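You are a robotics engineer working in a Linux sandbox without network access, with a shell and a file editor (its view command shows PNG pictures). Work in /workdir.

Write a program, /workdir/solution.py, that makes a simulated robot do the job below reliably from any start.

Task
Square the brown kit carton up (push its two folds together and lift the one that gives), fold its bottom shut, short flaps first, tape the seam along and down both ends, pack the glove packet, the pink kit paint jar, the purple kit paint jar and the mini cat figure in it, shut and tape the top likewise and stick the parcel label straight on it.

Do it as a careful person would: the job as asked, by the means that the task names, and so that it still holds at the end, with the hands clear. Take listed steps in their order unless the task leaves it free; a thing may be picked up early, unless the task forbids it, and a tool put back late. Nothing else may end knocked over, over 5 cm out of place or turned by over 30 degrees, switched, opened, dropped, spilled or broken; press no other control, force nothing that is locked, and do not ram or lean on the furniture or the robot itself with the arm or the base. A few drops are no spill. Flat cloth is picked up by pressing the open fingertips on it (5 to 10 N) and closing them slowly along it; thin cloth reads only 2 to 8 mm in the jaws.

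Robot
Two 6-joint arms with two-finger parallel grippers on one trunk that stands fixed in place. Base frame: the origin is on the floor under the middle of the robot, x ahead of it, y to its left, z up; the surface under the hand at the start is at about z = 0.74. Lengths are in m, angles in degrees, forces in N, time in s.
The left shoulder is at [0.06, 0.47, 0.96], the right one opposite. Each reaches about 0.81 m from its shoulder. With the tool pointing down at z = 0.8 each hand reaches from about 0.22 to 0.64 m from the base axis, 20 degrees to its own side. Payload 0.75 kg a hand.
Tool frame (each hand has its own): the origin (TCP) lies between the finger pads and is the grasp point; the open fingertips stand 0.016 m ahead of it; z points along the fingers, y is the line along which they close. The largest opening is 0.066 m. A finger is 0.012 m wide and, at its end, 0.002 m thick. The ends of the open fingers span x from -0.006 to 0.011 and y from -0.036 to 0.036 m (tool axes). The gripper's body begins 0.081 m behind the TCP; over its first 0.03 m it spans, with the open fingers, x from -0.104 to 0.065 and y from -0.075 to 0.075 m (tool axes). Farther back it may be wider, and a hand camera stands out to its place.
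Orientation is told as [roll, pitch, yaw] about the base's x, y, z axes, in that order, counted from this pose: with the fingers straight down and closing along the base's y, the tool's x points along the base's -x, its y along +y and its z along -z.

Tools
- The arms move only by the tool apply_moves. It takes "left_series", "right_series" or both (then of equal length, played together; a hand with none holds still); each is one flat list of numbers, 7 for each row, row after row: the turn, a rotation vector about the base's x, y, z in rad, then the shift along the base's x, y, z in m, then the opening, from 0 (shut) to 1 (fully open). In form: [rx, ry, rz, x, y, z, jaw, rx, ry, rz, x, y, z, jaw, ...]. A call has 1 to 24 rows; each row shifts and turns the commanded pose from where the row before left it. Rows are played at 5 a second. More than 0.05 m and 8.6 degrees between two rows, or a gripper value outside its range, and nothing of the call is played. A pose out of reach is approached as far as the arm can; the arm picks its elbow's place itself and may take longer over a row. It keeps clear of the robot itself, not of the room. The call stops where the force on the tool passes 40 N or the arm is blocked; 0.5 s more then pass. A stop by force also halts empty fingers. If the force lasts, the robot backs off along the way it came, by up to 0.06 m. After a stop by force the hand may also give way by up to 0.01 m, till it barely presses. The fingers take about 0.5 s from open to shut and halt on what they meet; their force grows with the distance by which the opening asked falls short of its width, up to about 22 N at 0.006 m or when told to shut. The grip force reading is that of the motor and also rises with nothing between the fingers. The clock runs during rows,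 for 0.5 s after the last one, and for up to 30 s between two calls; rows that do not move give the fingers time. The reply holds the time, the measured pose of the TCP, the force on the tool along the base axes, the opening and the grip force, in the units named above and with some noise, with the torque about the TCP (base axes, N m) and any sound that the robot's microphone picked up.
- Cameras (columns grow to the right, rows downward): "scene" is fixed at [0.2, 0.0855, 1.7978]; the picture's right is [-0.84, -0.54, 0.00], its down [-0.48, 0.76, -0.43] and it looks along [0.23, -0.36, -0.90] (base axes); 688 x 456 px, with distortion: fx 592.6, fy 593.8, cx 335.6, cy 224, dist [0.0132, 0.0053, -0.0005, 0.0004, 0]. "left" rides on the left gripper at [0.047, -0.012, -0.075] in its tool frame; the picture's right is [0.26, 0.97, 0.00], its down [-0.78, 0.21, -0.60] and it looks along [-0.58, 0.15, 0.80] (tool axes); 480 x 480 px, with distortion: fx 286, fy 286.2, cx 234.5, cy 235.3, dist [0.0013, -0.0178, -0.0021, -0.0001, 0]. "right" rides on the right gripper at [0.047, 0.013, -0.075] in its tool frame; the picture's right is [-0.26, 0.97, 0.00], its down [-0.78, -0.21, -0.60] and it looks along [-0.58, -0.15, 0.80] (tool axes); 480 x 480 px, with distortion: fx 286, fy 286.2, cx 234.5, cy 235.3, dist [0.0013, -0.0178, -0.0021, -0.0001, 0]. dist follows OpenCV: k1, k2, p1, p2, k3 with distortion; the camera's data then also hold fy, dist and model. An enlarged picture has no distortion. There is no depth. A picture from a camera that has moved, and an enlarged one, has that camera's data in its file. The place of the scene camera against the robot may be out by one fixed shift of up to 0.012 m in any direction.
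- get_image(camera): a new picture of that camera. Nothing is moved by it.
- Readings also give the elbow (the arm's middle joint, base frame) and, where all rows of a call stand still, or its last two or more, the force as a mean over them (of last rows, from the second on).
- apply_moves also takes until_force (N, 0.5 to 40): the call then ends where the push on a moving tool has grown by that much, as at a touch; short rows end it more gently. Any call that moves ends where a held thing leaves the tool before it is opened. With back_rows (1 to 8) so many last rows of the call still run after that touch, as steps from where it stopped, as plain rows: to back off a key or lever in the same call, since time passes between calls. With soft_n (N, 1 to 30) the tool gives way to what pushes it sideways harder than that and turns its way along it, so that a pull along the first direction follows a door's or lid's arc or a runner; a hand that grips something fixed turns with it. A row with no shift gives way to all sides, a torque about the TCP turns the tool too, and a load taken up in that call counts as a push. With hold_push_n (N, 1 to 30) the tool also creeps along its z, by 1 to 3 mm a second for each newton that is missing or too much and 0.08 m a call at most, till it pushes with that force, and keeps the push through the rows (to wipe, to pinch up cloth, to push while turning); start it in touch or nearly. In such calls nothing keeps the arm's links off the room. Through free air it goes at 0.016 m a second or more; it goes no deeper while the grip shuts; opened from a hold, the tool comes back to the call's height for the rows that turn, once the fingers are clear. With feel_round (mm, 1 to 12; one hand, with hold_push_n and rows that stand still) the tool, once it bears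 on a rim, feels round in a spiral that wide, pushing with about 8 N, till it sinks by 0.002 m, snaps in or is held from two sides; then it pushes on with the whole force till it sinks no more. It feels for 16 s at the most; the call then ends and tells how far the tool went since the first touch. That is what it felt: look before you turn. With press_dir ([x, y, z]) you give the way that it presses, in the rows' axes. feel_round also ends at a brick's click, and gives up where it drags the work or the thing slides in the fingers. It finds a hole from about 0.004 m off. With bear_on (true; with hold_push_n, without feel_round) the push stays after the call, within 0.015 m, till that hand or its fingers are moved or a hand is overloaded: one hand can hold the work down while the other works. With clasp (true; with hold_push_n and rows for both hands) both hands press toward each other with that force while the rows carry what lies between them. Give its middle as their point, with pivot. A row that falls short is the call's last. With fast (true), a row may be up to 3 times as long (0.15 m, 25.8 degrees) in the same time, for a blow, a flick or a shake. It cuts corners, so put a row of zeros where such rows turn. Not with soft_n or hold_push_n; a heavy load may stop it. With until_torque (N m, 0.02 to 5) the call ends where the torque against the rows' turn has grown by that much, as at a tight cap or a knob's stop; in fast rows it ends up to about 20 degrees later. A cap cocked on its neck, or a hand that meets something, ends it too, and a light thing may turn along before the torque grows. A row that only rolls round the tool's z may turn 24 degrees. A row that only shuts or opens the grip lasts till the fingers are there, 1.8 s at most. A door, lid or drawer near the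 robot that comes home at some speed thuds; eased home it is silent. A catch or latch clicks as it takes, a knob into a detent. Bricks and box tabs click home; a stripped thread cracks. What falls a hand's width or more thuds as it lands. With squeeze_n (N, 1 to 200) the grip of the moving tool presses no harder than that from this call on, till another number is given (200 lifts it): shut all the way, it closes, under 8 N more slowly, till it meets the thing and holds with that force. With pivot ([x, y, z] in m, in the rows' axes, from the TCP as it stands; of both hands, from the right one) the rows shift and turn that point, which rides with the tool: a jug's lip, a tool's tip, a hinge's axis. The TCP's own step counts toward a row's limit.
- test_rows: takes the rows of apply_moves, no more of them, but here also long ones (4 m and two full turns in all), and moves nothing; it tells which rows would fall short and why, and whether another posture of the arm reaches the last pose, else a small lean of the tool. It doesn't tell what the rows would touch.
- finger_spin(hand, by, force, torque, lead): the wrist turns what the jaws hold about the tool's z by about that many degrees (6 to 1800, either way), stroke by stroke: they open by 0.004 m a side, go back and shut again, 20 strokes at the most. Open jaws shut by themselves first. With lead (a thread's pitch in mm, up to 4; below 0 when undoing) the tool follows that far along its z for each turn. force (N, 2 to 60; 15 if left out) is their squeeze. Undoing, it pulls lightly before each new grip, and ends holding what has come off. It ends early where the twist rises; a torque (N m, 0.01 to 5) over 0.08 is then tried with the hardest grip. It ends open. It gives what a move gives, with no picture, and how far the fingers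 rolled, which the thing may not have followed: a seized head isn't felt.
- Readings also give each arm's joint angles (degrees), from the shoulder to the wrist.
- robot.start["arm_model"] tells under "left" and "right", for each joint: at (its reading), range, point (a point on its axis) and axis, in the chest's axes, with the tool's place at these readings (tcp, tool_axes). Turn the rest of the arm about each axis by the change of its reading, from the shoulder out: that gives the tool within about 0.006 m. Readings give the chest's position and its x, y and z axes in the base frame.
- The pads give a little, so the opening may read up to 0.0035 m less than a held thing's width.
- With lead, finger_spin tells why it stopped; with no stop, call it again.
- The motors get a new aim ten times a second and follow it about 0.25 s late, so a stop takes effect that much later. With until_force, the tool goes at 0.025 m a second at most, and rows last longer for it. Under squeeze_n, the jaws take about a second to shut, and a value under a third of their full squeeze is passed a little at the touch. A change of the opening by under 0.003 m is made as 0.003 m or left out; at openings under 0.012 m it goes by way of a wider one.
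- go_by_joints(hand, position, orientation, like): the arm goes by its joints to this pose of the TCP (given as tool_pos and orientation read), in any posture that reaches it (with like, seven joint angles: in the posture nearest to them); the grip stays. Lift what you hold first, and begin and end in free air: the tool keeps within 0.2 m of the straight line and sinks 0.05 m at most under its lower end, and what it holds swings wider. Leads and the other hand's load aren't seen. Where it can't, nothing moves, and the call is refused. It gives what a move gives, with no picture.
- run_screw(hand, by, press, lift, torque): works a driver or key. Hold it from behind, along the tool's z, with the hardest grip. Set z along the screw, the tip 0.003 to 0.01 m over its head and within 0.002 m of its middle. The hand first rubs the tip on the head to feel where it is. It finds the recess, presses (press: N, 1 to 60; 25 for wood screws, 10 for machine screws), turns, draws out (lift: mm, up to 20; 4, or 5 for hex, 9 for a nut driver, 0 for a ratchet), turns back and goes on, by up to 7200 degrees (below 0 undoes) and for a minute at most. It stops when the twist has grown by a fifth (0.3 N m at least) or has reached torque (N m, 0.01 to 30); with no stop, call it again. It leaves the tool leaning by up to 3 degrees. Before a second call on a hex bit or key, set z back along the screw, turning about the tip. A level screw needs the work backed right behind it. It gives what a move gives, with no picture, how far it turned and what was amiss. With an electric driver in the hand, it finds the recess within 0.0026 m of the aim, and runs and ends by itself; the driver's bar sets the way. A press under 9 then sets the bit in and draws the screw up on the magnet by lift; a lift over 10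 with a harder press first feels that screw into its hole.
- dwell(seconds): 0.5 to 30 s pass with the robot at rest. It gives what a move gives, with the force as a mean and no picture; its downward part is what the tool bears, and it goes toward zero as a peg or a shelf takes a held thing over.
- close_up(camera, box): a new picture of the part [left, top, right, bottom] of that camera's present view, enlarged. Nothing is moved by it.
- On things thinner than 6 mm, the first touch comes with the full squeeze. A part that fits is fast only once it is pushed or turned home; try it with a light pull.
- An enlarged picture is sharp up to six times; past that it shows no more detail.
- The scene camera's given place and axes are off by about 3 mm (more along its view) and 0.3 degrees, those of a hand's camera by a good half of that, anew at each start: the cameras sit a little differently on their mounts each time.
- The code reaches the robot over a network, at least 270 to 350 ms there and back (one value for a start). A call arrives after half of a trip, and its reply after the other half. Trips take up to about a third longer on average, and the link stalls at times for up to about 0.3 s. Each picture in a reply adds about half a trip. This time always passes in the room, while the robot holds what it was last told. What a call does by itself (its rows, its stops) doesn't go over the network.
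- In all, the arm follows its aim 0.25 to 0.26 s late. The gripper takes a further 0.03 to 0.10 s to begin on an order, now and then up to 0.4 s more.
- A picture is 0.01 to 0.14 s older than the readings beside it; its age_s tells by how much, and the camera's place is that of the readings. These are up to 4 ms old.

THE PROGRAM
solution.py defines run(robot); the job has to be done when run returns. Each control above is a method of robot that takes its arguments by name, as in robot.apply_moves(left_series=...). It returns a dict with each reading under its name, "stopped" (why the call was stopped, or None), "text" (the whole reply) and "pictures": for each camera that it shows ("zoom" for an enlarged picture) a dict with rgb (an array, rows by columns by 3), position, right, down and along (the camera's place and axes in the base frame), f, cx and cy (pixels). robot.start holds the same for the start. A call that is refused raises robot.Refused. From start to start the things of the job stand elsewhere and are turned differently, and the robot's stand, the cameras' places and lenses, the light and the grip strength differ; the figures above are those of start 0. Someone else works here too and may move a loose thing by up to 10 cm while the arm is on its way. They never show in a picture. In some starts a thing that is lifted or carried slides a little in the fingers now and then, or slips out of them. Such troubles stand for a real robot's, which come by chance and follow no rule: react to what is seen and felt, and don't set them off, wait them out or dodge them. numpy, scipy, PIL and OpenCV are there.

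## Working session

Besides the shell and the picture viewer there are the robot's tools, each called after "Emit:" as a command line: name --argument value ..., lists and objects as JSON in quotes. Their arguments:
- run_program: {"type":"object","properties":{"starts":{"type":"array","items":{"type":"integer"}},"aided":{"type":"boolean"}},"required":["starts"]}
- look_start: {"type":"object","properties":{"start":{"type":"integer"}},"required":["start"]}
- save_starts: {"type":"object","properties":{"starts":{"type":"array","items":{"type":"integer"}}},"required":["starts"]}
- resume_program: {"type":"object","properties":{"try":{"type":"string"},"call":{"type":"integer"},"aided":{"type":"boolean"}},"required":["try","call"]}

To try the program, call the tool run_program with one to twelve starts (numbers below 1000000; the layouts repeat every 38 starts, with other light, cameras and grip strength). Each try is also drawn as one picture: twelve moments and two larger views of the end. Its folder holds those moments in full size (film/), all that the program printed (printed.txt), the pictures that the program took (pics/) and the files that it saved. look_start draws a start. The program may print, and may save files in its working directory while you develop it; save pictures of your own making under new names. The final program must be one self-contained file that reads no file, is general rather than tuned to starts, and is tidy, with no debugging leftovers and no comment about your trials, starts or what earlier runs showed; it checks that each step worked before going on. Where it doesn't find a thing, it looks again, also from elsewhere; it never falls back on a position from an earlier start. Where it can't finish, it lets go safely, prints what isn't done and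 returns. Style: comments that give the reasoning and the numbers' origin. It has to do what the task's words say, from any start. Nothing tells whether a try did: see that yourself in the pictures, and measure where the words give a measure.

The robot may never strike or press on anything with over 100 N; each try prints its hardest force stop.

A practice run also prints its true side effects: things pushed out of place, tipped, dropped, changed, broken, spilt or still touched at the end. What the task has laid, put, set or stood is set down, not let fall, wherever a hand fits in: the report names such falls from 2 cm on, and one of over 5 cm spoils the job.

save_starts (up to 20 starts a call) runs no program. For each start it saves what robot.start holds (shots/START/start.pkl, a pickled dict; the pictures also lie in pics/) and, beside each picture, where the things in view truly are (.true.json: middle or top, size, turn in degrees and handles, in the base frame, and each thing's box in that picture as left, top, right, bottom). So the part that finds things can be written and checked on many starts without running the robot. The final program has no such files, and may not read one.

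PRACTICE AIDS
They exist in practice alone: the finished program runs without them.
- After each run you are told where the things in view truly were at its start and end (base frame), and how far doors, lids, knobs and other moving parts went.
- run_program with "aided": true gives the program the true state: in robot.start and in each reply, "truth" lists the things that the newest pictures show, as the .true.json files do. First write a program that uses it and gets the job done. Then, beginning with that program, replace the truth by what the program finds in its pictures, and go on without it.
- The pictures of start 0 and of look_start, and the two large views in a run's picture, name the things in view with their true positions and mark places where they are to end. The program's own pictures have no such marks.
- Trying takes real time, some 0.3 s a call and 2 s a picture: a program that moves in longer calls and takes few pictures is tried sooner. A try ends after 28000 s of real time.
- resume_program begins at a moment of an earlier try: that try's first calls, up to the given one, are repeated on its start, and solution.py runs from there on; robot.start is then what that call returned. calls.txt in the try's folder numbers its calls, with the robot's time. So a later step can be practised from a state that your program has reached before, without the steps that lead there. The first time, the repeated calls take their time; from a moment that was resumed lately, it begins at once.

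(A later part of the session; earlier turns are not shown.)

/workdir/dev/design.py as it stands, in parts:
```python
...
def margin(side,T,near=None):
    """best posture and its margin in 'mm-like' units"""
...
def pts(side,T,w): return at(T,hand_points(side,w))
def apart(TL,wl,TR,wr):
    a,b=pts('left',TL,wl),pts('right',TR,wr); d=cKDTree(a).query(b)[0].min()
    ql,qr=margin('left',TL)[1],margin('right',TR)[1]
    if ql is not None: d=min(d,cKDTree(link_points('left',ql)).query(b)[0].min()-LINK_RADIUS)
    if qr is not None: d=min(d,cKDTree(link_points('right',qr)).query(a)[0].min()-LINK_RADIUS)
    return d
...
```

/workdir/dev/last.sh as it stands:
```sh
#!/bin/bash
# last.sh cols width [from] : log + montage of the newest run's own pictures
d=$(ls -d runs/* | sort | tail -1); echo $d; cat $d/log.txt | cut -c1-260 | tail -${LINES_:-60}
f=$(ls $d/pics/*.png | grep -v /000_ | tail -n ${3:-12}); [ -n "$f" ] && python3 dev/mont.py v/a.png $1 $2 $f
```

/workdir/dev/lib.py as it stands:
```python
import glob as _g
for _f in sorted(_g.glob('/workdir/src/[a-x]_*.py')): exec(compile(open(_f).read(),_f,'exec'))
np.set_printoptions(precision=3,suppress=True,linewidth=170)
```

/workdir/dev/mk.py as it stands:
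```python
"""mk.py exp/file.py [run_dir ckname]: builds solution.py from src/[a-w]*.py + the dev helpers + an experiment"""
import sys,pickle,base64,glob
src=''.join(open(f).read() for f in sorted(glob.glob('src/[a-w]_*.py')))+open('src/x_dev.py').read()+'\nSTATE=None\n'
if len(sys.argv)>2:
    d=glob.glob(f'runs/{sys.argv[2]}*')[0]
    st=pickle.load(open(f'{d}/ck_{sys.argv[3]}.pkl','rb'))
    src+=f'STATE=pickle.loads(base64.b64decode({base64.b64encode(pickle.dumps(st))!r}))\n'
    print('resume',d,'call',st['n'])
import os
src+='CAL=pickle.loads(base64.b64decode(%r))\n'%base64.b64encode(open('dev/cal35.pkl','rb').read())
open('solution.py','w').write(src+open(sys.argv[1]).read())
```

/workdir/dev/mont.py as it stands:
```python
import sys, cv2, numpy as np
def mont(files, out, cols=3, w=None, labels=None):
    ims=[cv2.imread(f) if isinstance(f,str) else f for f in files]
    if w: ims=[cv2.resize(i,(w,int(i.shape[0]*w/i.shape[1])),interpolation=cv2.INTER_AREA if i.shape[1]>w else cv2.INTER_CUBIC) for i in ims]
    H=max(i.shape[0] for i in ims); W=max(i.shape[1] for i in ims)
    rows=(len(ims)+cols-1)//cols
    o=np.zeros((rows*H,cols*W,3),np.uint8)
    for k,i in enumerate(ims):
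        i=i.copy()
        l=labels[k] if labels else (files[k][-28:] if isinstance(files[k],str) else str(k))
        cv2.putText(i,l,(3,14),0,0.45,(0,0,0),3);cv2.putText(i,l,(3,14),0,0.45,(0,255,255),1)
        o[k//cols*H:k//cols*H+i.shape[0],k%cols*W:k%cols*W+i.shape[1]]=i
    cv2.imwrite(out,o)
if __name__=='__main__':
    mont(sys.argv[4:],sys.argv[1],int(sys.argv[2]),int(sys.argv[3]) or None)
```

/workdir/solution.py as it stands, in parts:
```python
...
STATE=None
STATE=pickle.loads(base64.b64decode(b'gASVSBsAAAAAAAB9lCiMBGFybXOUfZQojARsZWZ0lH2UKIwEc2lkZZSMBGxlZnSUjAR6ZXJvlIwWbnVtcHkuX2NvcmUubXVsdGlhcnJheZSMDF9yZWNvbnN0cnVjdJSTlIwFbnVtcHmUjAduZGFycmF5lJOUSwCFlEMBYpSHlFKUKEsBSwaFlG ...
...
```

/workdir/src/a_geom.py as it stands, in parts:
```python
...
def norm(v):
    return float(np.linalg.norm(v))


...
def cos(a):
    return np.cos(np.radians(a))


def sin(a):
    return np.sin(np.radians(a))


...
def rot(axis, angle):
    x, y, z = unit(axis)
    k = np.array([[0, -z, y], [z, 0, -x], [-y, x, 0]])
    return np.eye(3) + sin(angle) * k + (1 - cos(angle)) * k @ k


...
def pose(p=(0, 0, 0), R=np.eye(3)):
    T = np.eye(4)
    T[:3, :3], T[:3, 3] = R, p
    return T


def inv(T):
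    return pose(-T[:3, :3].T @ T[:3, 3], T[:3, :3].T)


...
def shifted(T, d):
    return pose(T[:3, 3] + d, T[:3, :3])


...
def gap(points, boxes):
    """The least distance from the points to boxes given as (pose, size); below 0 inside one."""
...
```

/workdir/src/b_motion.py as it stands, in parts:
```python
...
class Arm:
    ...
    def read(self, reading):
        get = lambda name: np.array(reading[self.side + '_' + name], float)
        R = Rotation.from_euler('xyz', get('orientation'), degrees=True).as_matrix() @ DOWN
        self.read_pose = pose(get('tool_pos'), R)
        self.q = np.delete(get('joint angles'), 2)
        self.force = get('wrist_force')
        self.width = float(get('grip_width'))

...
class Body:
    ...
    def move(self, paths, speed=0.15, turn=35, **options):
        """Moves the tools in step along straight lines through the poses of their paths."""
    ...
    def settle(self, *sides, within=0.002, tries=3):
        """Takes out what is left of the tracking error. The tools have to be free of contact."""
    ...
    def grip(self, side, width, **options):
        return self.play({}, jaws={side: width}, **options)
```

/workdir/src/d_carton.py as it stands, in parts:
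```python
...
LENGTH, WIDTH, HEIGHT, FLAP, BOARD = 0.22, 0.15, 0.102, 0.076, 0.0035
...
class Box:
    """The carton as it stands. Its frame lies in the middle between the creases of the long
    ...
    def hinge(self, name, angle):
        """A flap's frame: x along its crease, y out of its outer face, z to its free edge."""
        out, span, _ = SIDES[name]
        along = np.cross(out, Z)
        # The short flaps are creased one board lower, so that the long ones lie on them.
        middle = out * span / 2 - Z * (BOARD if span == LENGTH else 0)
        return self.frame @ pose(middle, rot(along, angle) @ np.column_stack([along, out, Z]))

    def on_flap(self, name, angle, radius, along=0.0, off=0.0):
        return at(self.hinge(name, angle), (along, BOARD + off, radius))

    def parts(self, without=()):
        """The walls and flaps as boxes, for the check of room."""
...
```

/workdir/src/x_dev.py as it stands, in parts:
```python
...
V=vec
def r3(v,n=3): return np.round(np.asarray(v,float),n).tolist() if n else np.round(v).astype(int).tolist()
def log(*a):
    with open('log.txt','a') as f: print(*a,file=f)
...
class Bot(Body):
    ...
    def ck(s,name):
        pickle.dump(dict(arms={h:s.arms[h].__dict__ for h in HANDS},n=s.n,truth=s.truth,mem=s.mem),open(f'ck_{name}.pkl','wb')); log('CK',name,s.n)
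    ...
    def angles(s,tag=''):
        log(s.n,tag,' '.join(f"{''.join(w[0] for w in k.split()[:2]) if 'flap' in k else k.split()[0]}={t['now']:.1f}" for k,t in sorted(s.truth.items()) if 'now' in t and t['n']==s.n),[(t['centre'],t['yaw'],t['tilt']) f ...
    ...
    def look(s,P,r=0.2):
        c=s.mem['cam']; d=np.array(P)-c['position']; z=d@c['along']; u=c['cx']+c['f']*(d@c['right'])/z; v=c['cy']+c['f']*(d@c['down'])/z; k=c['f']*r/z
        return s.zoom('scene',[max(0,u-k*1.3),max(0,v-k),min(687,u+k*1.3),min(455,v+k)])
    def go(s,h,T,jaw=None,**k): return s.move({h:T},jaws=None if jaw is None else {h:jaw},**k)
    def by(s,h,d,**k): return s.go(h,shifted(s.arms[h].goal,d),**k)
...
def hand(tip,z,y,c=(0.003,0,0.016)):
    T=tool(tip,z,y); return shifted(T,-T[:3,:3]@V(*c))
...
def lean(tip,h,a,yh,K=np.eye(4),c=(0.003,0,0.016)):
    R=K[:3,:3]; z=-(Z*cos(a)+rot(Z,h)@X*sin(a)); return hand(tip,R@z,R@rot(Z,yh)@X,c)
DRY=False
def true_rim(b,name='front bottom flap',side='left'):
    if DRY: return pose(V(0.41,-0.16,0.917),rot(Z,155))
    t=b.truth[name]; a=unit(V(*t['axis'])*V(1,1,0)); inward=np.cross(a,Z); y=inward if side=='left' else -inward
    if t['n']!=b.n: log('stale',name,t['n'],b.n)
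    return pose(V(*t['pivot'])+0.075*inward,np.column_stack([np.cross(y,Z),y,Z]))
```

Emit:
resume_program --try "039_start35" --call 125 --aided true

```text
start 35: the program ran to its end; ended at 278 s after 33 calls; force stops 2, the hardest at 44 N; side effects: kit carton back bottom is still touched; kit carton front bottom is still touched; picture: runs/044_start35/film.png
truly, at the start (base frame, m): brown kit carton middle [0.474, -0.105, 0.742], turned -90.0 degrees; glove packet middle [0.44, 0.348, 0.753], turned 91.0 degrees; brown kit carton inside top [0.429, -0.105, 0.818], turned -90.0 degrees; kit paint jar middle [0.566, 0.042, 0.765], turned 7.0 degrees; kit paint jar middle [0.497, 0.235, 0.765], turned 35.0 degrees; mini cat figure middle [0.352, 0.304, 0.778], turned -99.0 degrees; parcel label middle [0.594, 0.195, 0.815], turned -90.0 degrees; brown kit carton left bottom flap middle [0.389, -0.07, 0.748], turned to 0.0 degrees (shut 90.0, open 0.0); brown kit carton front bottom flap middle [0.385, -0.105, 0.742], turned to 0.0 degrees (shut 90.0, open 0.0); label feeder middle [0.62, 0.195, 0.777], turned -90.0 degrees; brown kit carton back bottom flap middle [0.385, -0.255, 0.751], turned to 0.0 degrees (shut 90.0, open 0.0); brown kit carton left wall middle [0.474, -0.07, 0.748], turned to 2.0 degrees (shut 90.0, open 0.0); brown kit carton back wall middle [0.474, -0.255, 0.751], turned to 178.0 degrees (shut 90.0, open 0.0); brown kit carton left top flap middle [0.559, -0.07, 0.748], turned to 0.0 degrees (shut 90.0, open 0.0)
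truly, at the end (base frame, m): brown kit carton middle [0.556, -0.037, 0.9], turned -146.0 degrees; glove packet middle [0.44, 0.348, 0.753], turned 91.0 degrees; brown kit carton inside top [0.552, -0.095, 0.967], turned -146.0 degrees; kit paint jar middle [0.577, 0.111, 0.765], turned 39.0 degrees; kit paint jar middle [0.497, 0.235, 0.765], turned 35.0 degrees; mini cat figure middle [0.352, 0.304, 0.778], turned -99.0 degrees; parcel label middle [0.594, 0.195, 0.815], turned -90.0 degrees; brown kit carton front bottom flap middle [0.5, -0.004, 0.953], turned to -36.8 degrees (shut 90.0, open 0.0); brown kit carton back bottom flap middle [0.525, -0.174, 1.019], turned to -12.7 degrees (shut 90.0, open 0.0); brown kit carton right bottom flap middle [0.431, -0.15, 0.937], turned to -1.4 degrees (shut 90.0, open 0.0); brown kit carton back wall middle [0.576, -0.182, 0.947], turned to 103.7 degrees (shut 90.0, open 0.0); brown kit carton left bottom flap middle [0.6, -0.039, 1.043], turned to -5.4 degrees (shut 90.0, open 0.0); brown kit carton right wall middle [0.483, -0.164, 0.871], turned to 76.3 degrees (shut 90.0, open 0.0); brown kit carton left wall middle [0.648, -0.055, 0.976], turned to 76.3 degrees (shut 90.0, open 0.0); brown kit carton front top flap middle [0.61, -0.053, 0.831], turned to 1.3 degrees (shut 90.0, open 0.0); brown kit carton back top flap middle [0.63, -0.198, 0.878], turned to -1.3 degrees (shut 90.0, open 0.0)
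truly, parts that move: brown kit carton left bottom flap turns from 90 (shut) to 0 (open) degrees: 0 at the start, -16.9 to 0.4 on the way, -5.4 at the end; brown kit carton front bottom flap turns from 90 (shut) to 0 (open) degrees: 0 at the start, -54 to 21.7 on the way, -36.8 at the end; brown kit carton back bottom flap turns from 90 (shut) to 0 (open) degrees: 0 at the start, -97.2 to 15.4 on the way, -12.7 at the end; brown kit carton left wall turns from 90 (shut) to 0 (open) degrees: 2 at the start, 2 to 84.3 on the way, 76.3 at the end; brown kit carton back wall turns from 90 (shut) to 0 (open) degrees: 178 at the start, 95.7 to 178 on the way, 103.7 at the end; brown kit carton left top flap turns from 90 (shut) to 0 (open) degrees: 0 at the start, -1.7 to 0 on the way, -1.4 at the end; brown kit carton right bottom flap turns from 90 (shut) to 0 (open) degrees: 0.6 at the start, -4.6 to 0.6 on the way, -1.4 at the end; brown kit carton right wall turns from 90 (shut) to 0 (open) degrees: 82.7 at the start, 21 to 84.3 on the way, 76.3 at the end
```

```bash
cd /workdir; dev/last.sh 2 600 4
```

```text
runs/044_start35
down L [-2, 1, 0] R [0, -1, 2]
129  bb=-1.5 bt=0.1 back=101.0 fb=-12.3 lb=0.4 left=79.0 rb=0.6 rt=-1.0 right=79.0 [([0.481, -0.113, 0.866], 155.0, 89)]
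[0.449, -0.181, 0.917] 154.46256560936368
hold L [0, -2, 0] R [0, -2, 1]
133  bb=-1.2 bt=0.1 back=101.0 fb=-13.1 ft=1.6 lb=0.4 left=79.0 rb=0.6 right=79.0 [([0.481, -0.113, 0.866], 154.0, 90)]
CK both 133
out L [-2, -1, 3] R [2, 0, 2]
134  bb=-14.5 bt=0.1 back=96.6 fb=-48.6 ft=0.8 lb=0.4 left=83.4 rb=0.6 right=83.4 [([0.442, -0.092, 0.866], 154.0, 89)]
free L [-6, -3, -1] R [2, 2, 0]
137  bb=-16.8 bt=0.1 back=99.8 fb=-39.1 ft=-1.4 lb=0.4 left=80.2 rb=0.6 right=80.2 [([0.431, -0.104, 0.865], 153.0, 77)]
CK hold 137
138 apply_moves !! stopped in row 16 (right hand): the arm was blocked; the commanded pose is now the measured one []
139 apply_moves !! stopped in row 5 (right hand): the arm was blocked; the commanded pose is now the measured one []
140 apply_moves !! stopped in row 5 (right hand): the arm was blocked; the commanded pose is now the measured one []
near15 L [8, 8, -2] R [0, 0, 0]
140  bb=-73.1 bt=0.1 back=158.2 fb=8.7 lb=-6.5 left=21.8 rb=0.6 rt=-1.0 right=21.8 [([0.521, -0.098, 0.918], -148.0, 24)]
141 apply_moves !! stopped in row 5 (right hand): the arm was blocked; the commanded pose is now the measured one []
near45 L [17, 15, -2] R [0, 0, 0]
141  bb=-84.5 bt=0.1 back=152.5 fb=16.1 lb=-12.4 left=27.5 rb=0.6 rt=-1.0 right=27.5 [([0.538, -0.084, 0.935], -140.0, 24)]
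142 apply_moves !! stopped in row 5 (right hand): the arm was blocked; the commanded pose is now the measured one []
near90 L [25, 24, -6] R [0, 0, 0]
142  bb=-97.2 bt=0.1 back=150.1 fb=21.7 lb=-16.9 left=29.9 rb=0.6 rt=-1.0 right=29.9 [([0.549, -0.07, 0.943], -134.0, 26)]
143 apply_moves !! stopped in row 4 (right hand): the arm was blocked; the commanded pose is now the measured one []
near120 L [29, 28, -7] R [0, 0, 0]
143  bb=-93.8 bt=0.1 back=153.5 fb=17.9 lb=-14.1 left=26.5 rb=0.6 rt=-1.0 right=26.5 [([0.555, -0.063, 0.938], -133.0, 26)]
144 apply_moves !! stopped in row 5 (right hand): the arm was blocked; the commanded pose is now the measured one []
near135 L [28, 30, -9] R [0, 0, 0]
144  bb=-90.4 bt=0.1 back=155.2 fb=14.8 lb=-11.7 left=24.8 rb=0.6 rt=-1.0 right=24.8 [([0.556, -0.058, 0.934], -132.0, 27)]
up L [10, 13, 0] R [-1, 2, 9]
146  bb=-93.2 bt=0.1 back=113.0 fb=8.4 ft=-0.5 lb=-6.0 left=67.0 rb=0.6 rt=-1.0 right=67.0 [([0.535, -0.08, 0.949], -134.0, 29)]
CK near 146
far15 L [32, 30, 0] R [6, 1, 29]
152  bb=-1.5 bt=-0.6 back=110.0 fb=-51.6 ft=3.7 lb=-5.4 lt=-1.4 left=70.0 rb=0.6 right=70.0 [([0.544, -0.031, 0.897], -144.0, 77)]
far45 L [32, 30, 0] R [8, -6, 31]
153  bb=3.5 bt=-0.6 back=116.9 fb=-50.8 ft=2.8 lb=-5.4 lt=-1.4 left=63.1 rb=0.6 right=63.1 [([0.544, -0.031, 0.897], -144.0, 77)]
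far90 L [34, 32, 0] R [1, 4, 60]
154  bb=12.5 bt=-0.4 back=118.9 fb=-44.6 ft=2.3 lb=-5.4 lt=-1.4 left=61.1 rb=-3.5 right=61.1 [([0.549, -0.029, 0.897], -145.0, 75)]
155 apply_moves !! stopped in row 2 (right hand): the force on the tool passed its limit at 40 N (the readings are from after the stop); the commanded pose is now the measured one []
far120 L [36, 34, -1] R [0, 0, 0]
155  bb=13.9 bt=-8.0 back=117.5 fb=-46.2 ft=3.0 lb=-5.4 left=62.5 rb=-3.9 rt=4.5 right=62.5 [([0.552, -0.026, 0.898], -145.0, 76)]
156 apply_moves !! stopped in row 4 (right hand): the force on the tool passed its limit at 44 N (the readings are from after the stop); the commanded pose is now the measured one []
far135 L [38, 35, -1] R [0, 0, 0]
156  bb=15.4 bt=-6.6 back=117.4 fb=-46.4 ft=2.9 lb=-5.4 left=62.6 rb=-4.6 rt=3.8 right=62.6 [([0.554, -0.024, 0.898], -145.0, 76)]
up L [38, 36, -1] R [17, -7, -42]
158  bb=-12.6 bt=-1.3 back=103.7 fb=-36.8 ft=1.3 lb=-5.4 left=76.3 rb=-1.4 right=76.3 [([0.556, -0.037, 0.9], -146.0, 65)]
CK far 158
```

View /workdir/v/a.png

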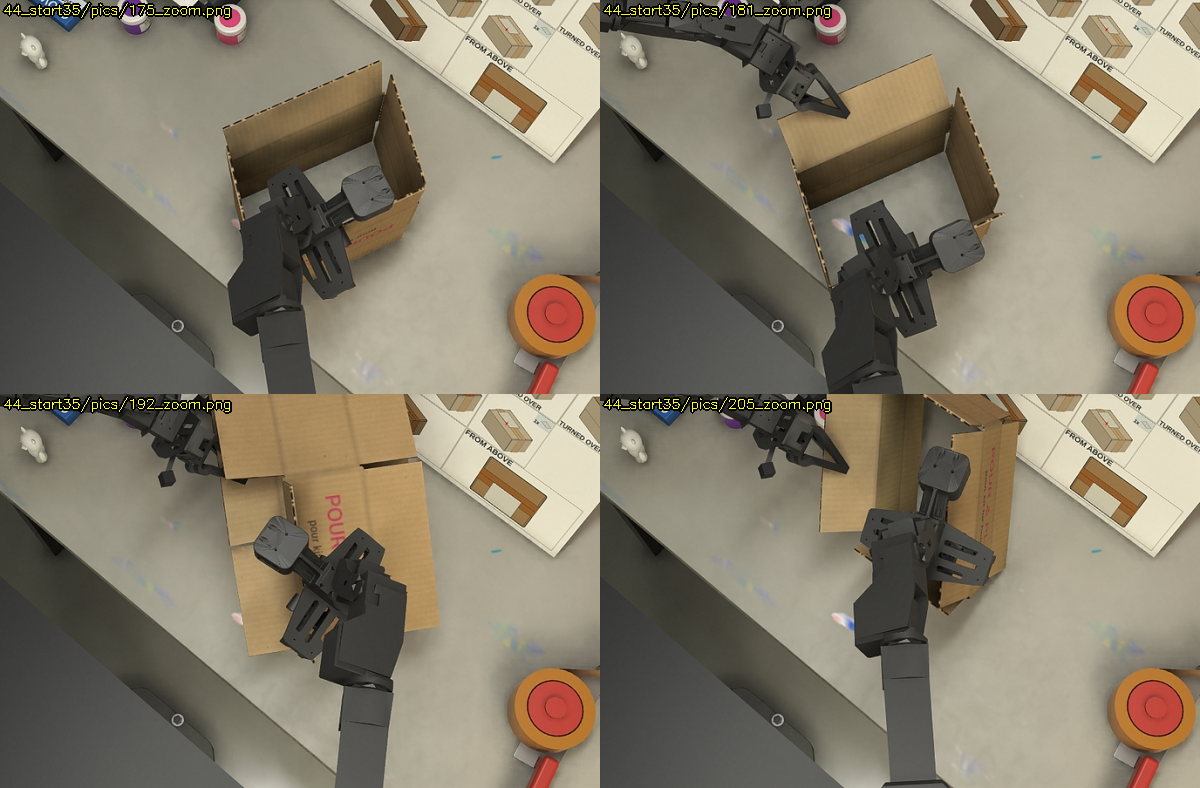

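```bash
cd /workdir; cat > exp/e19.py <<'E'
def run(robot):
    b=Bot(robot,STATE); C=V(0.41,-0.16,0.9)
    def W(tag): log(tag,'L',r3(b.left.lag*1e3,0),'R',r3(b.right.lag*1e3,0)); b.angles()
    bx=Box(pose(V(0.41,-0.16,0.917),rot(Z,155)))
    # hands relative to their flaps, from truth
    HL=inv(Box(true_rim(b)).hinge('left',b.truth['front bottom flap']['now']))@b.left.tcp
    HR=inv(Box(true_rim(b,'back bottom flap','right')).hinge('right',b.truth['back bottom flap']['now']))@b.right.tcp
    if DRY: HL=inv(bx.hinge('left',-13))@shifted(b.left.tcp,V(-0.04,0.02,0)); HR=inv(bx.hinge('right',0))@shifted(b.right.tcp,V(-0.014,0.008,0))
    log('HL',r3(HL[:3,3]),'HR',r3(HR[:3,3]))
    a=bx.frame[:3,0]
    def Lp(g,s=0): return shifted(bx.hinge('left',-g)@HL,s*a)
    def Rp(g,s=0): return shifted(bx.hinge('right',-g)@HR,s*a)
    b.move(dict(left=[Lp(25),Lp(40),Lp(55),Lp(70)],right=[Rp(0),Rp(0),Rp(0),Rp(0)]),speed=0.05); W('out')
    b.move(dict(left=Lp(55,-0.015),right=Rp(0,0.015)),speed=0.05); W('shear'); b.look(C,0.25)
    b.move(dict(left=Lp(45),right=Rp(0)),speed=0.05); W('back'); b.grip('left',0.04,rest=3); W('left open'); b.grip('left',0,rest=3)
    b.grip('right',0.04,rest=2); W('right open'); b.by('right',0.09*Z); W('free'); b.ck('hold'); b.look(C,0.25)
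    bx=Box(true_rim(b))
    for name,o,al in (('near',(160,18,90),0.0),('far',(10,20,315),0)):
        R=lambda th,off=0: lean(bx.on_flap(name,th,np.interp(th,(45,90,130),(0.055,0.045,0.035)),al,off),*o,bx.frame)
        def to(*ths,out=0):
            ok=b.move(dict(right=[R(t,out) for t in ths]),speed=0.06); W(f'{name}{ths[-1]}'); assert ok
        b.go('right',shifted(R(0,0.03),0.06*Z),jaw=0); b.go('right',R(0,0.025)); b.settle('right')
        to(0,15); to(30,45); to(60,75,90); to(105,120); to(135); b.look(C,0.25); b.by('right',0.11*Z); W('up'); b.ck(name)
E
python3 dev/mk.py exp/e19.py 044 both; python3 dev/dry.py 35
```

```text
resume runs/044_start35 call 133
dry ok 29 calls 128 rows 0 bad
```

Emit:
resume_program --try "044_start35" --call 133 --aided true

```text
start 35: the program ran to its end; ended at 287 s after 30 calls; force stops 0; side effects: kit carton front bottom is still touched; picture: runs/045_start35/film.png
truly, at the start (base frame, m): brown kit carton middle [0.474, -0.105, 0.742], turned -90.0 degrees; glove packet middle [0.44, 0.348, 0.753], turned 91.0 degrees; brown kit carton inside top [0.429, -0.105, 0.818], turned -90.0 degrees; kit paint jar middle [0.566, 0.042, 0.765], turned 7.0 degrees; kit paint jar middle [0.497, 0.235, 0.765], turned 35.0 degrees; mini cat figure middle [0.352, 0.304, 0.778], turned -99.0 degrees; parcel label middle [0.594, 0.195, 0.815], turned -90.0 degrees; brown kit carton left bottom flap middle [0.389, -0.07, 0.748], turned to 0.0 degrees (shut 90.0, open 0.0); brown kit carton front bottom flap middle [0.385, -0.105, 0.742], turned to 0.0 degrees (shut 90.0, open 0.0); label feeder middle [0.62, 0.195, 0.777], turned -90.0 degrees; brown kit carton back bottom flap middle [0.385, -0.255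, 0.751], turned to 0.0 degrees (shut 90.0, open 0.0); brown kit carton left wall middle [0.474, -0.07, 0.748], turned to 2.0 degrees (shut 90.0, open 0.0); brown kit carton back wall middle [0.474, -0.255, 0.751], turned to 178.0 degrees (shut 90.0, open 0.0); brown kit carton left top flap middle [0.559, -0.07, 0.748], turned to 0.0 degrees (shut 90.0, open 0.0)
truly, at the end (base frame, m): brown kit carton middle [0.441, -0.098, 0.875], turned 153.0 degrees; glove packet middle [0.44, 0.348, 0.753], turned 91.0 degrees; kit paint jar middle [0.577, 0.111, 0.765], turned 39.0 degrees; kit paint jar middle [0.497, 0.235, 0.765], turned 35.0 degrees; mini cat figure middle [0.352, 0.304, 0.778], turned -99.0 degrees; parcel label middle [0.594, 0.195, 0.815], turned -90.0 degrees; brown kit carton front bottom flap middle [0.457, -0.069, 0.953], turned to -35.3 degrees (shut 90.0, open 0.0); brown kit carton left bottom flap middle [0.485, -0.185, 0.968], turned to 8.6 degrees (shut 90.0, open 0.0); brown kit carton left wall middle [0.483, -0.2, 0.884], turned to 67.5 degrees (shut 90.0, open 0.0); brown kit carton right bottom flap middle [0.296, -0.093, 0.969], turned to 13.4 degrees (shut 90.0, open 0.0); brown kit carton back bottom flap middle [0.33, -0.191, 0.983], turned to -6.7 degrees (shut 90.0, open 0.0); brown kit carton right wall middle [0.285, -0.096, 0.886], turned to 67.5 degrees (shut 90.0, open 0.0); brown kit carton front top flap middle [0.435, -0.11, 0.787], turned to 1.4 degrees (shut 90.0, open 0.0); brown kit carton back wall middle [0.326, -0.198, 0.895], turned to 112.5 degrees (shut 90.0, open 0.0); brown kit carton left top flap middle [0.477, -0.209, 0.8], turned to 0.9 degrees (shut 90.0, open 0.0); brown kit carton right top flap middle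 [0.279, -0.106, 0.801], turned to -1.0 degrees (shut 90.0, open 0.0)
truly, parts that move: brown kit carton left bottom flap turns from 90 (shut) to 0 (open) degrees: 0 at the start, 0 to 15.5 on the way, 8.6 at the end; brown kit carton front bottom flap turns from 90 (shut) to 0 (open) degrees: 0 at the start, -65.8 to 0 on the way, -35.3 at the end; brown kit carton back bottom flap turns from 90 (shut) to 0 (open) degrees: 0 at the start, -8.4 to 0 on the way, -6.7 at the end; brown kit carton left wall turns from 90 (shut) to 0 (open) degrees: 2 at the start, 2 to 108 on the way, 67.5 at the end; brown kit carton back wall turns from 90 (shut) to 0 (open) degrees: 178 at the start, 58.8 to 178 on the way, 112.5 at the end; brown kit carton left top flap turns from 90 (shut) to 0 (open) degrees: 0 at the start, 0 to 1.3 on the way, 0.9 at the end; brown kit carton right bottom flap turns from 90 (shut) to 0 (open) degrees: 0.6 at the start, 0.6 to 38.4 on the way, 13.4 at the end; brown kit carton right wall turns from 90 (shut) to 0 (open) degrees: 79 at the start, 43.9 to 121.2 on the way, 67.5 at the end
```

```bash
cd /workdir; dev/last.sh 2 600 4
```

```text
runs/045_start35
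HL [-0.027, -0.001, 0.06] HR [0.004, -0.0, 0.037]
out L [0, 0, 1] R [0, -3, 1]
134  bb=-0.2 bt=0.1 back=89.4 fb=-65.8 ft=0.6 lb=0.4 left=90.6 rb=0.6 right=90.6 [([0.443, -0.091, 0.866], 154.0, 90)]
shear L [0, 1, 0] R [2, -2, 2]
135  bb=-0.3 bt=0.1 back=99.8 fb=-52.8 ft=-0.1 lb=0.4 left=80.2 rb=0.6 right=80.2 [([0.455, -0.099, 0.866], 154.0, 89)]
back L [6, 2, 0] R [3, -1, 4]
137  bb=-1.0 bt=0.1 back=90.6 fb=-42.7 ft=-0.1 lb=0.4 left=89.4 rb=0.6 right=89.4 [([0.447, -0.091, 0.866], 155.0, 89)]
left open L [2, -1, 1] R [4, 0, 4]
138  bb=-1.1 bt=0.1 back=90.6 fb=-31.9 ft=0.1 lb=0.4 left=89.4 rb=0.6 right=89.4 [([0.448, -0.091, 0.866], 155.0, 89)]
right open L [2, -1, 2] R [5, -1, 4]
140  bb=-3.9 bt=0.1 back=94.3 fb=-40.2 ft=0.1 lb=0.4 left=85.7 rb=0.6 right=85.7 [([0.446, -0.095, 0.87], 155.0, 87)]
free L [2, -1, 2] R [3, -2, 3]
141  bb=-3.9 back=94.3 fb=-40.2 ft=0.1 lb=0.4 left=85.7 rb=0.6 rt=-1.0 right=85.7 [([0.446, -0.095, 0.87], 154.0, 87)]
CK hold 141
near15 L [1, -1, 5] R [0, 2, 1]
147  bb=-3.9 back=73.5 fb=-43.9 ft=0.1 lb=0.4 left=106.5 rb=7.7 rt=-1.0 right=106.5 [([0.448, -0.091, 0.872], 156.0, 91)]
near45 L [2, -1, 5] R [-1, 5, 5]
148  bb=-3.9 back=72.0 fb=-44.7 ft=0.1 lb=0.4 left=108.0 rb=25.4 rt=-1.0 right=108.0 [([0.449, -0.09, 0.872], 156.0, 92)]
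near90 L [4, 1, 5] R [-2, 4, 6]
149  bb=-3.9 bt=-0.1 back=60.6 fb=-43.2 ft=0.1 lb=0.4 rb=35.4 rt=-1.0 right=119.4 [([0.451, -0.088, 0.872], 156.0, 92)]
near120 L [4, 2, 4] R [1, 3, 7]
150  bb=-3.9 bt=0.3 back=58.9 fb=-41.8 ft=0.1 lb=0.4 rb=38.2 rt=-1.0 right=121.1 [([0.453, -0.088, 0.871], 154.0, 92)]
near135 L [4, 2, 4] R [6, 2, 12]
151  bb=-3.9 bt=0.2 back=58.8 fb=-41.8 ft=0.2 lb=0.4 rb=38.4 rt=-1.0 right=121.2 [([0.453, -0.089, 0.871], 153.0, 92)]
up L [2, 0, 5] R [1, 0, -2]
153  bb=-3.9 back=87.2 fb=-36.4 ft=0.2 lb=0.4 left=92.8 rb=18.4 rt=-1.0 right=92.8 [([0.447, -0.097, 0.873], 156.0, 83)]
CK near 153
far15 L [1, -2, 7] R [2, -1, 0]
157  bb=-6.8 back=118.1 fb=-41.3 ft=0.2 lb=4.5 lt=1.3 left=61.9 rb=18.2 right=61.9 [([0.447, -0.096, 0.875], 154.0, 88)]
far45 L [-2, -3, 7] R [6, -3, 6]
158  bb=-7.7 back=124.2 fb=-44.5 ft=0.2 lb=13.0 lt=1.3 left=55.8 rb=16.7 right=55.8 [([0.446, -0.094, 0.875], 154.0, 92)]
far90 L [-1, -2, 6] R [3, -3, 4]
159  bb=-8.4 back=136.1 fb=-44.6 ft=0.2 lb=15.5 lt=1.3 left=43.9 rb=13.6 right=43.9 [([0.444, -0.091, 0.874], 153.0, 93)]
far120 L [1, -1, 6] R [2, 1, 13]
160  bb=-8.3 back=135.7 fb=-44.9 ft=0.2 lb=15.0 lt=1.3 left=44.3 rb=13.4 right=44.3 [([0.445, -0.088, 0.873], 155.0, 93)]
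far135 L [3, 0, 6] R [2, 6, 18]
161  bb=-8.1 back=135.0 fb=-43.2 ft=1.1 lb=14.9 lt=1.2 left=45.0 rb=13.4 right=45.0 [([0.446, -0.085, 0.872], 156.0, 93)]
up L [2, 0, 7] R [1, 0, -1]
163  bb=-6.7 back=112.6 fb=-35.3 ft=1.4 lb=8.6 lt=0.9 left=67.4 rb=13.4 right=67.4 [([0.441, -0.098, 0.875], 153.0, 82)]
CK far 163
```

View /workdir/v/a.png

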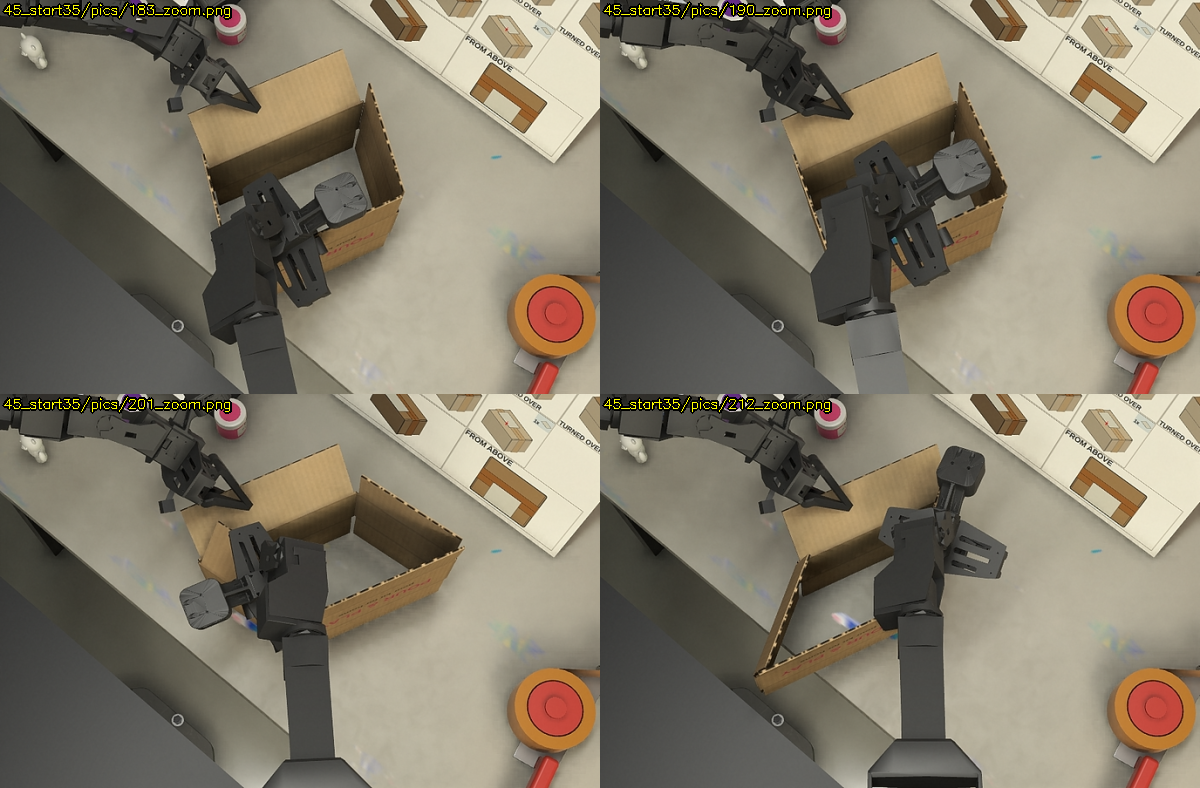

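```bash
cd /workdir
cat > /tmp/d1.py <<'E'
exec(open('/workdir/dev/design.py').read())
K=pose(V(0.40,-0.15,0.917),rot(Z,155)); bx=Box(K)
L=bx.hinge('left',-8)@hand(V(-0.02,BOARD/2,0.045),-Z*cos(35)+X*sin(35),Y); print(margin('left',L))
bx.flaps.update(left=-8,right=-2)
for name,path in (('far',((0,0.066,-0.05),(30,0.066,-0.05),(60,0.06,-0.04),(90,0.045,-0.01),(130,0.035,0))),('near',((0,0.066,-0.035),(45,0.06,-0.035),(90,0.045,-0.035),(130,0.035,-0.03)))):
    res=[]
    for h in range(0,360,30):
      for a in (0,10,20,30):
        if a==0 and h: continue
        for yh in range(0,360,30):
            g=d=m=1
            for th,r,al in path:
                bx.flaps[name]=th; R=lean(bx.on_flap(name,th,r,al,0.002),h,a,yh,K); P=pts('right',R,0)
                m=min(m,margin('right',R,1)[0])
                if m<0.005: break
                g=min(g,gap(P,bx.parts([name])),gap(P[np.linalg.norm(P-R[:3,3],axis=1)>0.07],bx.parts())+0.005)
                if g<0.003: break
                d=min(d,apart(L,0.004,R,0))
            res.append(r3((min(m*2,g,d/1.5),h,a,yh,m,g,d)))
    bx.flaps[name]=90
    print(name); [print(r) for r in sorted(res)[::-1][:7]]
E
time python3 /tmp/d1.py
```

```text
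(0.03151621065450383, array([ 60.901,  37.487,  56.966, -17.636,  53.641,  44.867]))
far
[0.015, 90.0, 10.0, 180.0, 0.013, 0.015, 0.036]
[0.013, 60.0, 10.0, 180.0, 0.018, 0.013, 0.026]
[0.011, 60.0, 10.0, 330.0, 0.012, 0.011, 0.023]
[0.01, 30.0, 10.0, 330.0, 0.008, 0.018, 0.015]
[0.008, 120.0, 20.0, 180.0, 0.017, 0.008, 0.056]
[0.008, 90.0, 10.0, 330.0, 0.007, 0.008, 0.026]
[0.008, 60.0, 20.0, 180.0, 0.037, 0.008, 0.024]
near
[0.01, 270.0, 10.0, 180.0, 0.005, 1.0, 1.0]
[0.009, 270.0, 30.0, 180.0, 0.005, 1.0, 1.0]
[0.009, 270.0, 20.0, 180.0, 0.004, 1.0, 1.0]
[0.008, 120.0, 30.0, 150.0, 0.004, 1.0, 1.0]
[0.008, 120.0, 10.0, 150.0, 0.004, 0.011, 0.024]
[0.007, 120.0, 20.0, 150.0, 0.003, 1.0, 1.0]
[0.006, 180.0, 10.0, 150.0, 0.005, 0.018, 0.009]
real	0m5.290s
user	0m5.346s
sys	0m0.064s
```

```bash
cd /workdir && ls exp dev src runs | head -150
```

```text
dev:
cal1.py
cal35.pkl
design.py
dry.py
fit1.py
fit2.py
hm.py
last.sh
layouts.py
lib.py
mk.py
mont.py
rect.py

exp:
e1.py
e10.py
e11.py
e12.py
e13.py
e14.py
e15.py
e16.py
e17.py
e18.py
e19.py
e2.py
e3.py
e4.py
e5.py
e6.py
e7.py
e8.py
e9.py

runs:
002_start1
004_start4
005_start4
006_start4
007_start4
008_start4
009_start4
010_start4
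011_start4
012_start35
013_start30
013_start31
013_start32
014_start30
014_start32
015_start35
016_start35
017_start35
018_start35
019_start35
020_start35
021_start35
022_start35
023_start35
024_start35
025_start35
026_start35
027_start35
028_start35
029_start35
030_start35
031_start35
032_start35
033_start35
034_start35
035_start35
036_start35
037_start35
038_start35
039_start35
040_start35
041_start35
042_start35
043_start35
044_start35
045_start35

src:
a_geom.py
b_motion.py
c_vision.py
d_carton.py
x_dev.py
```

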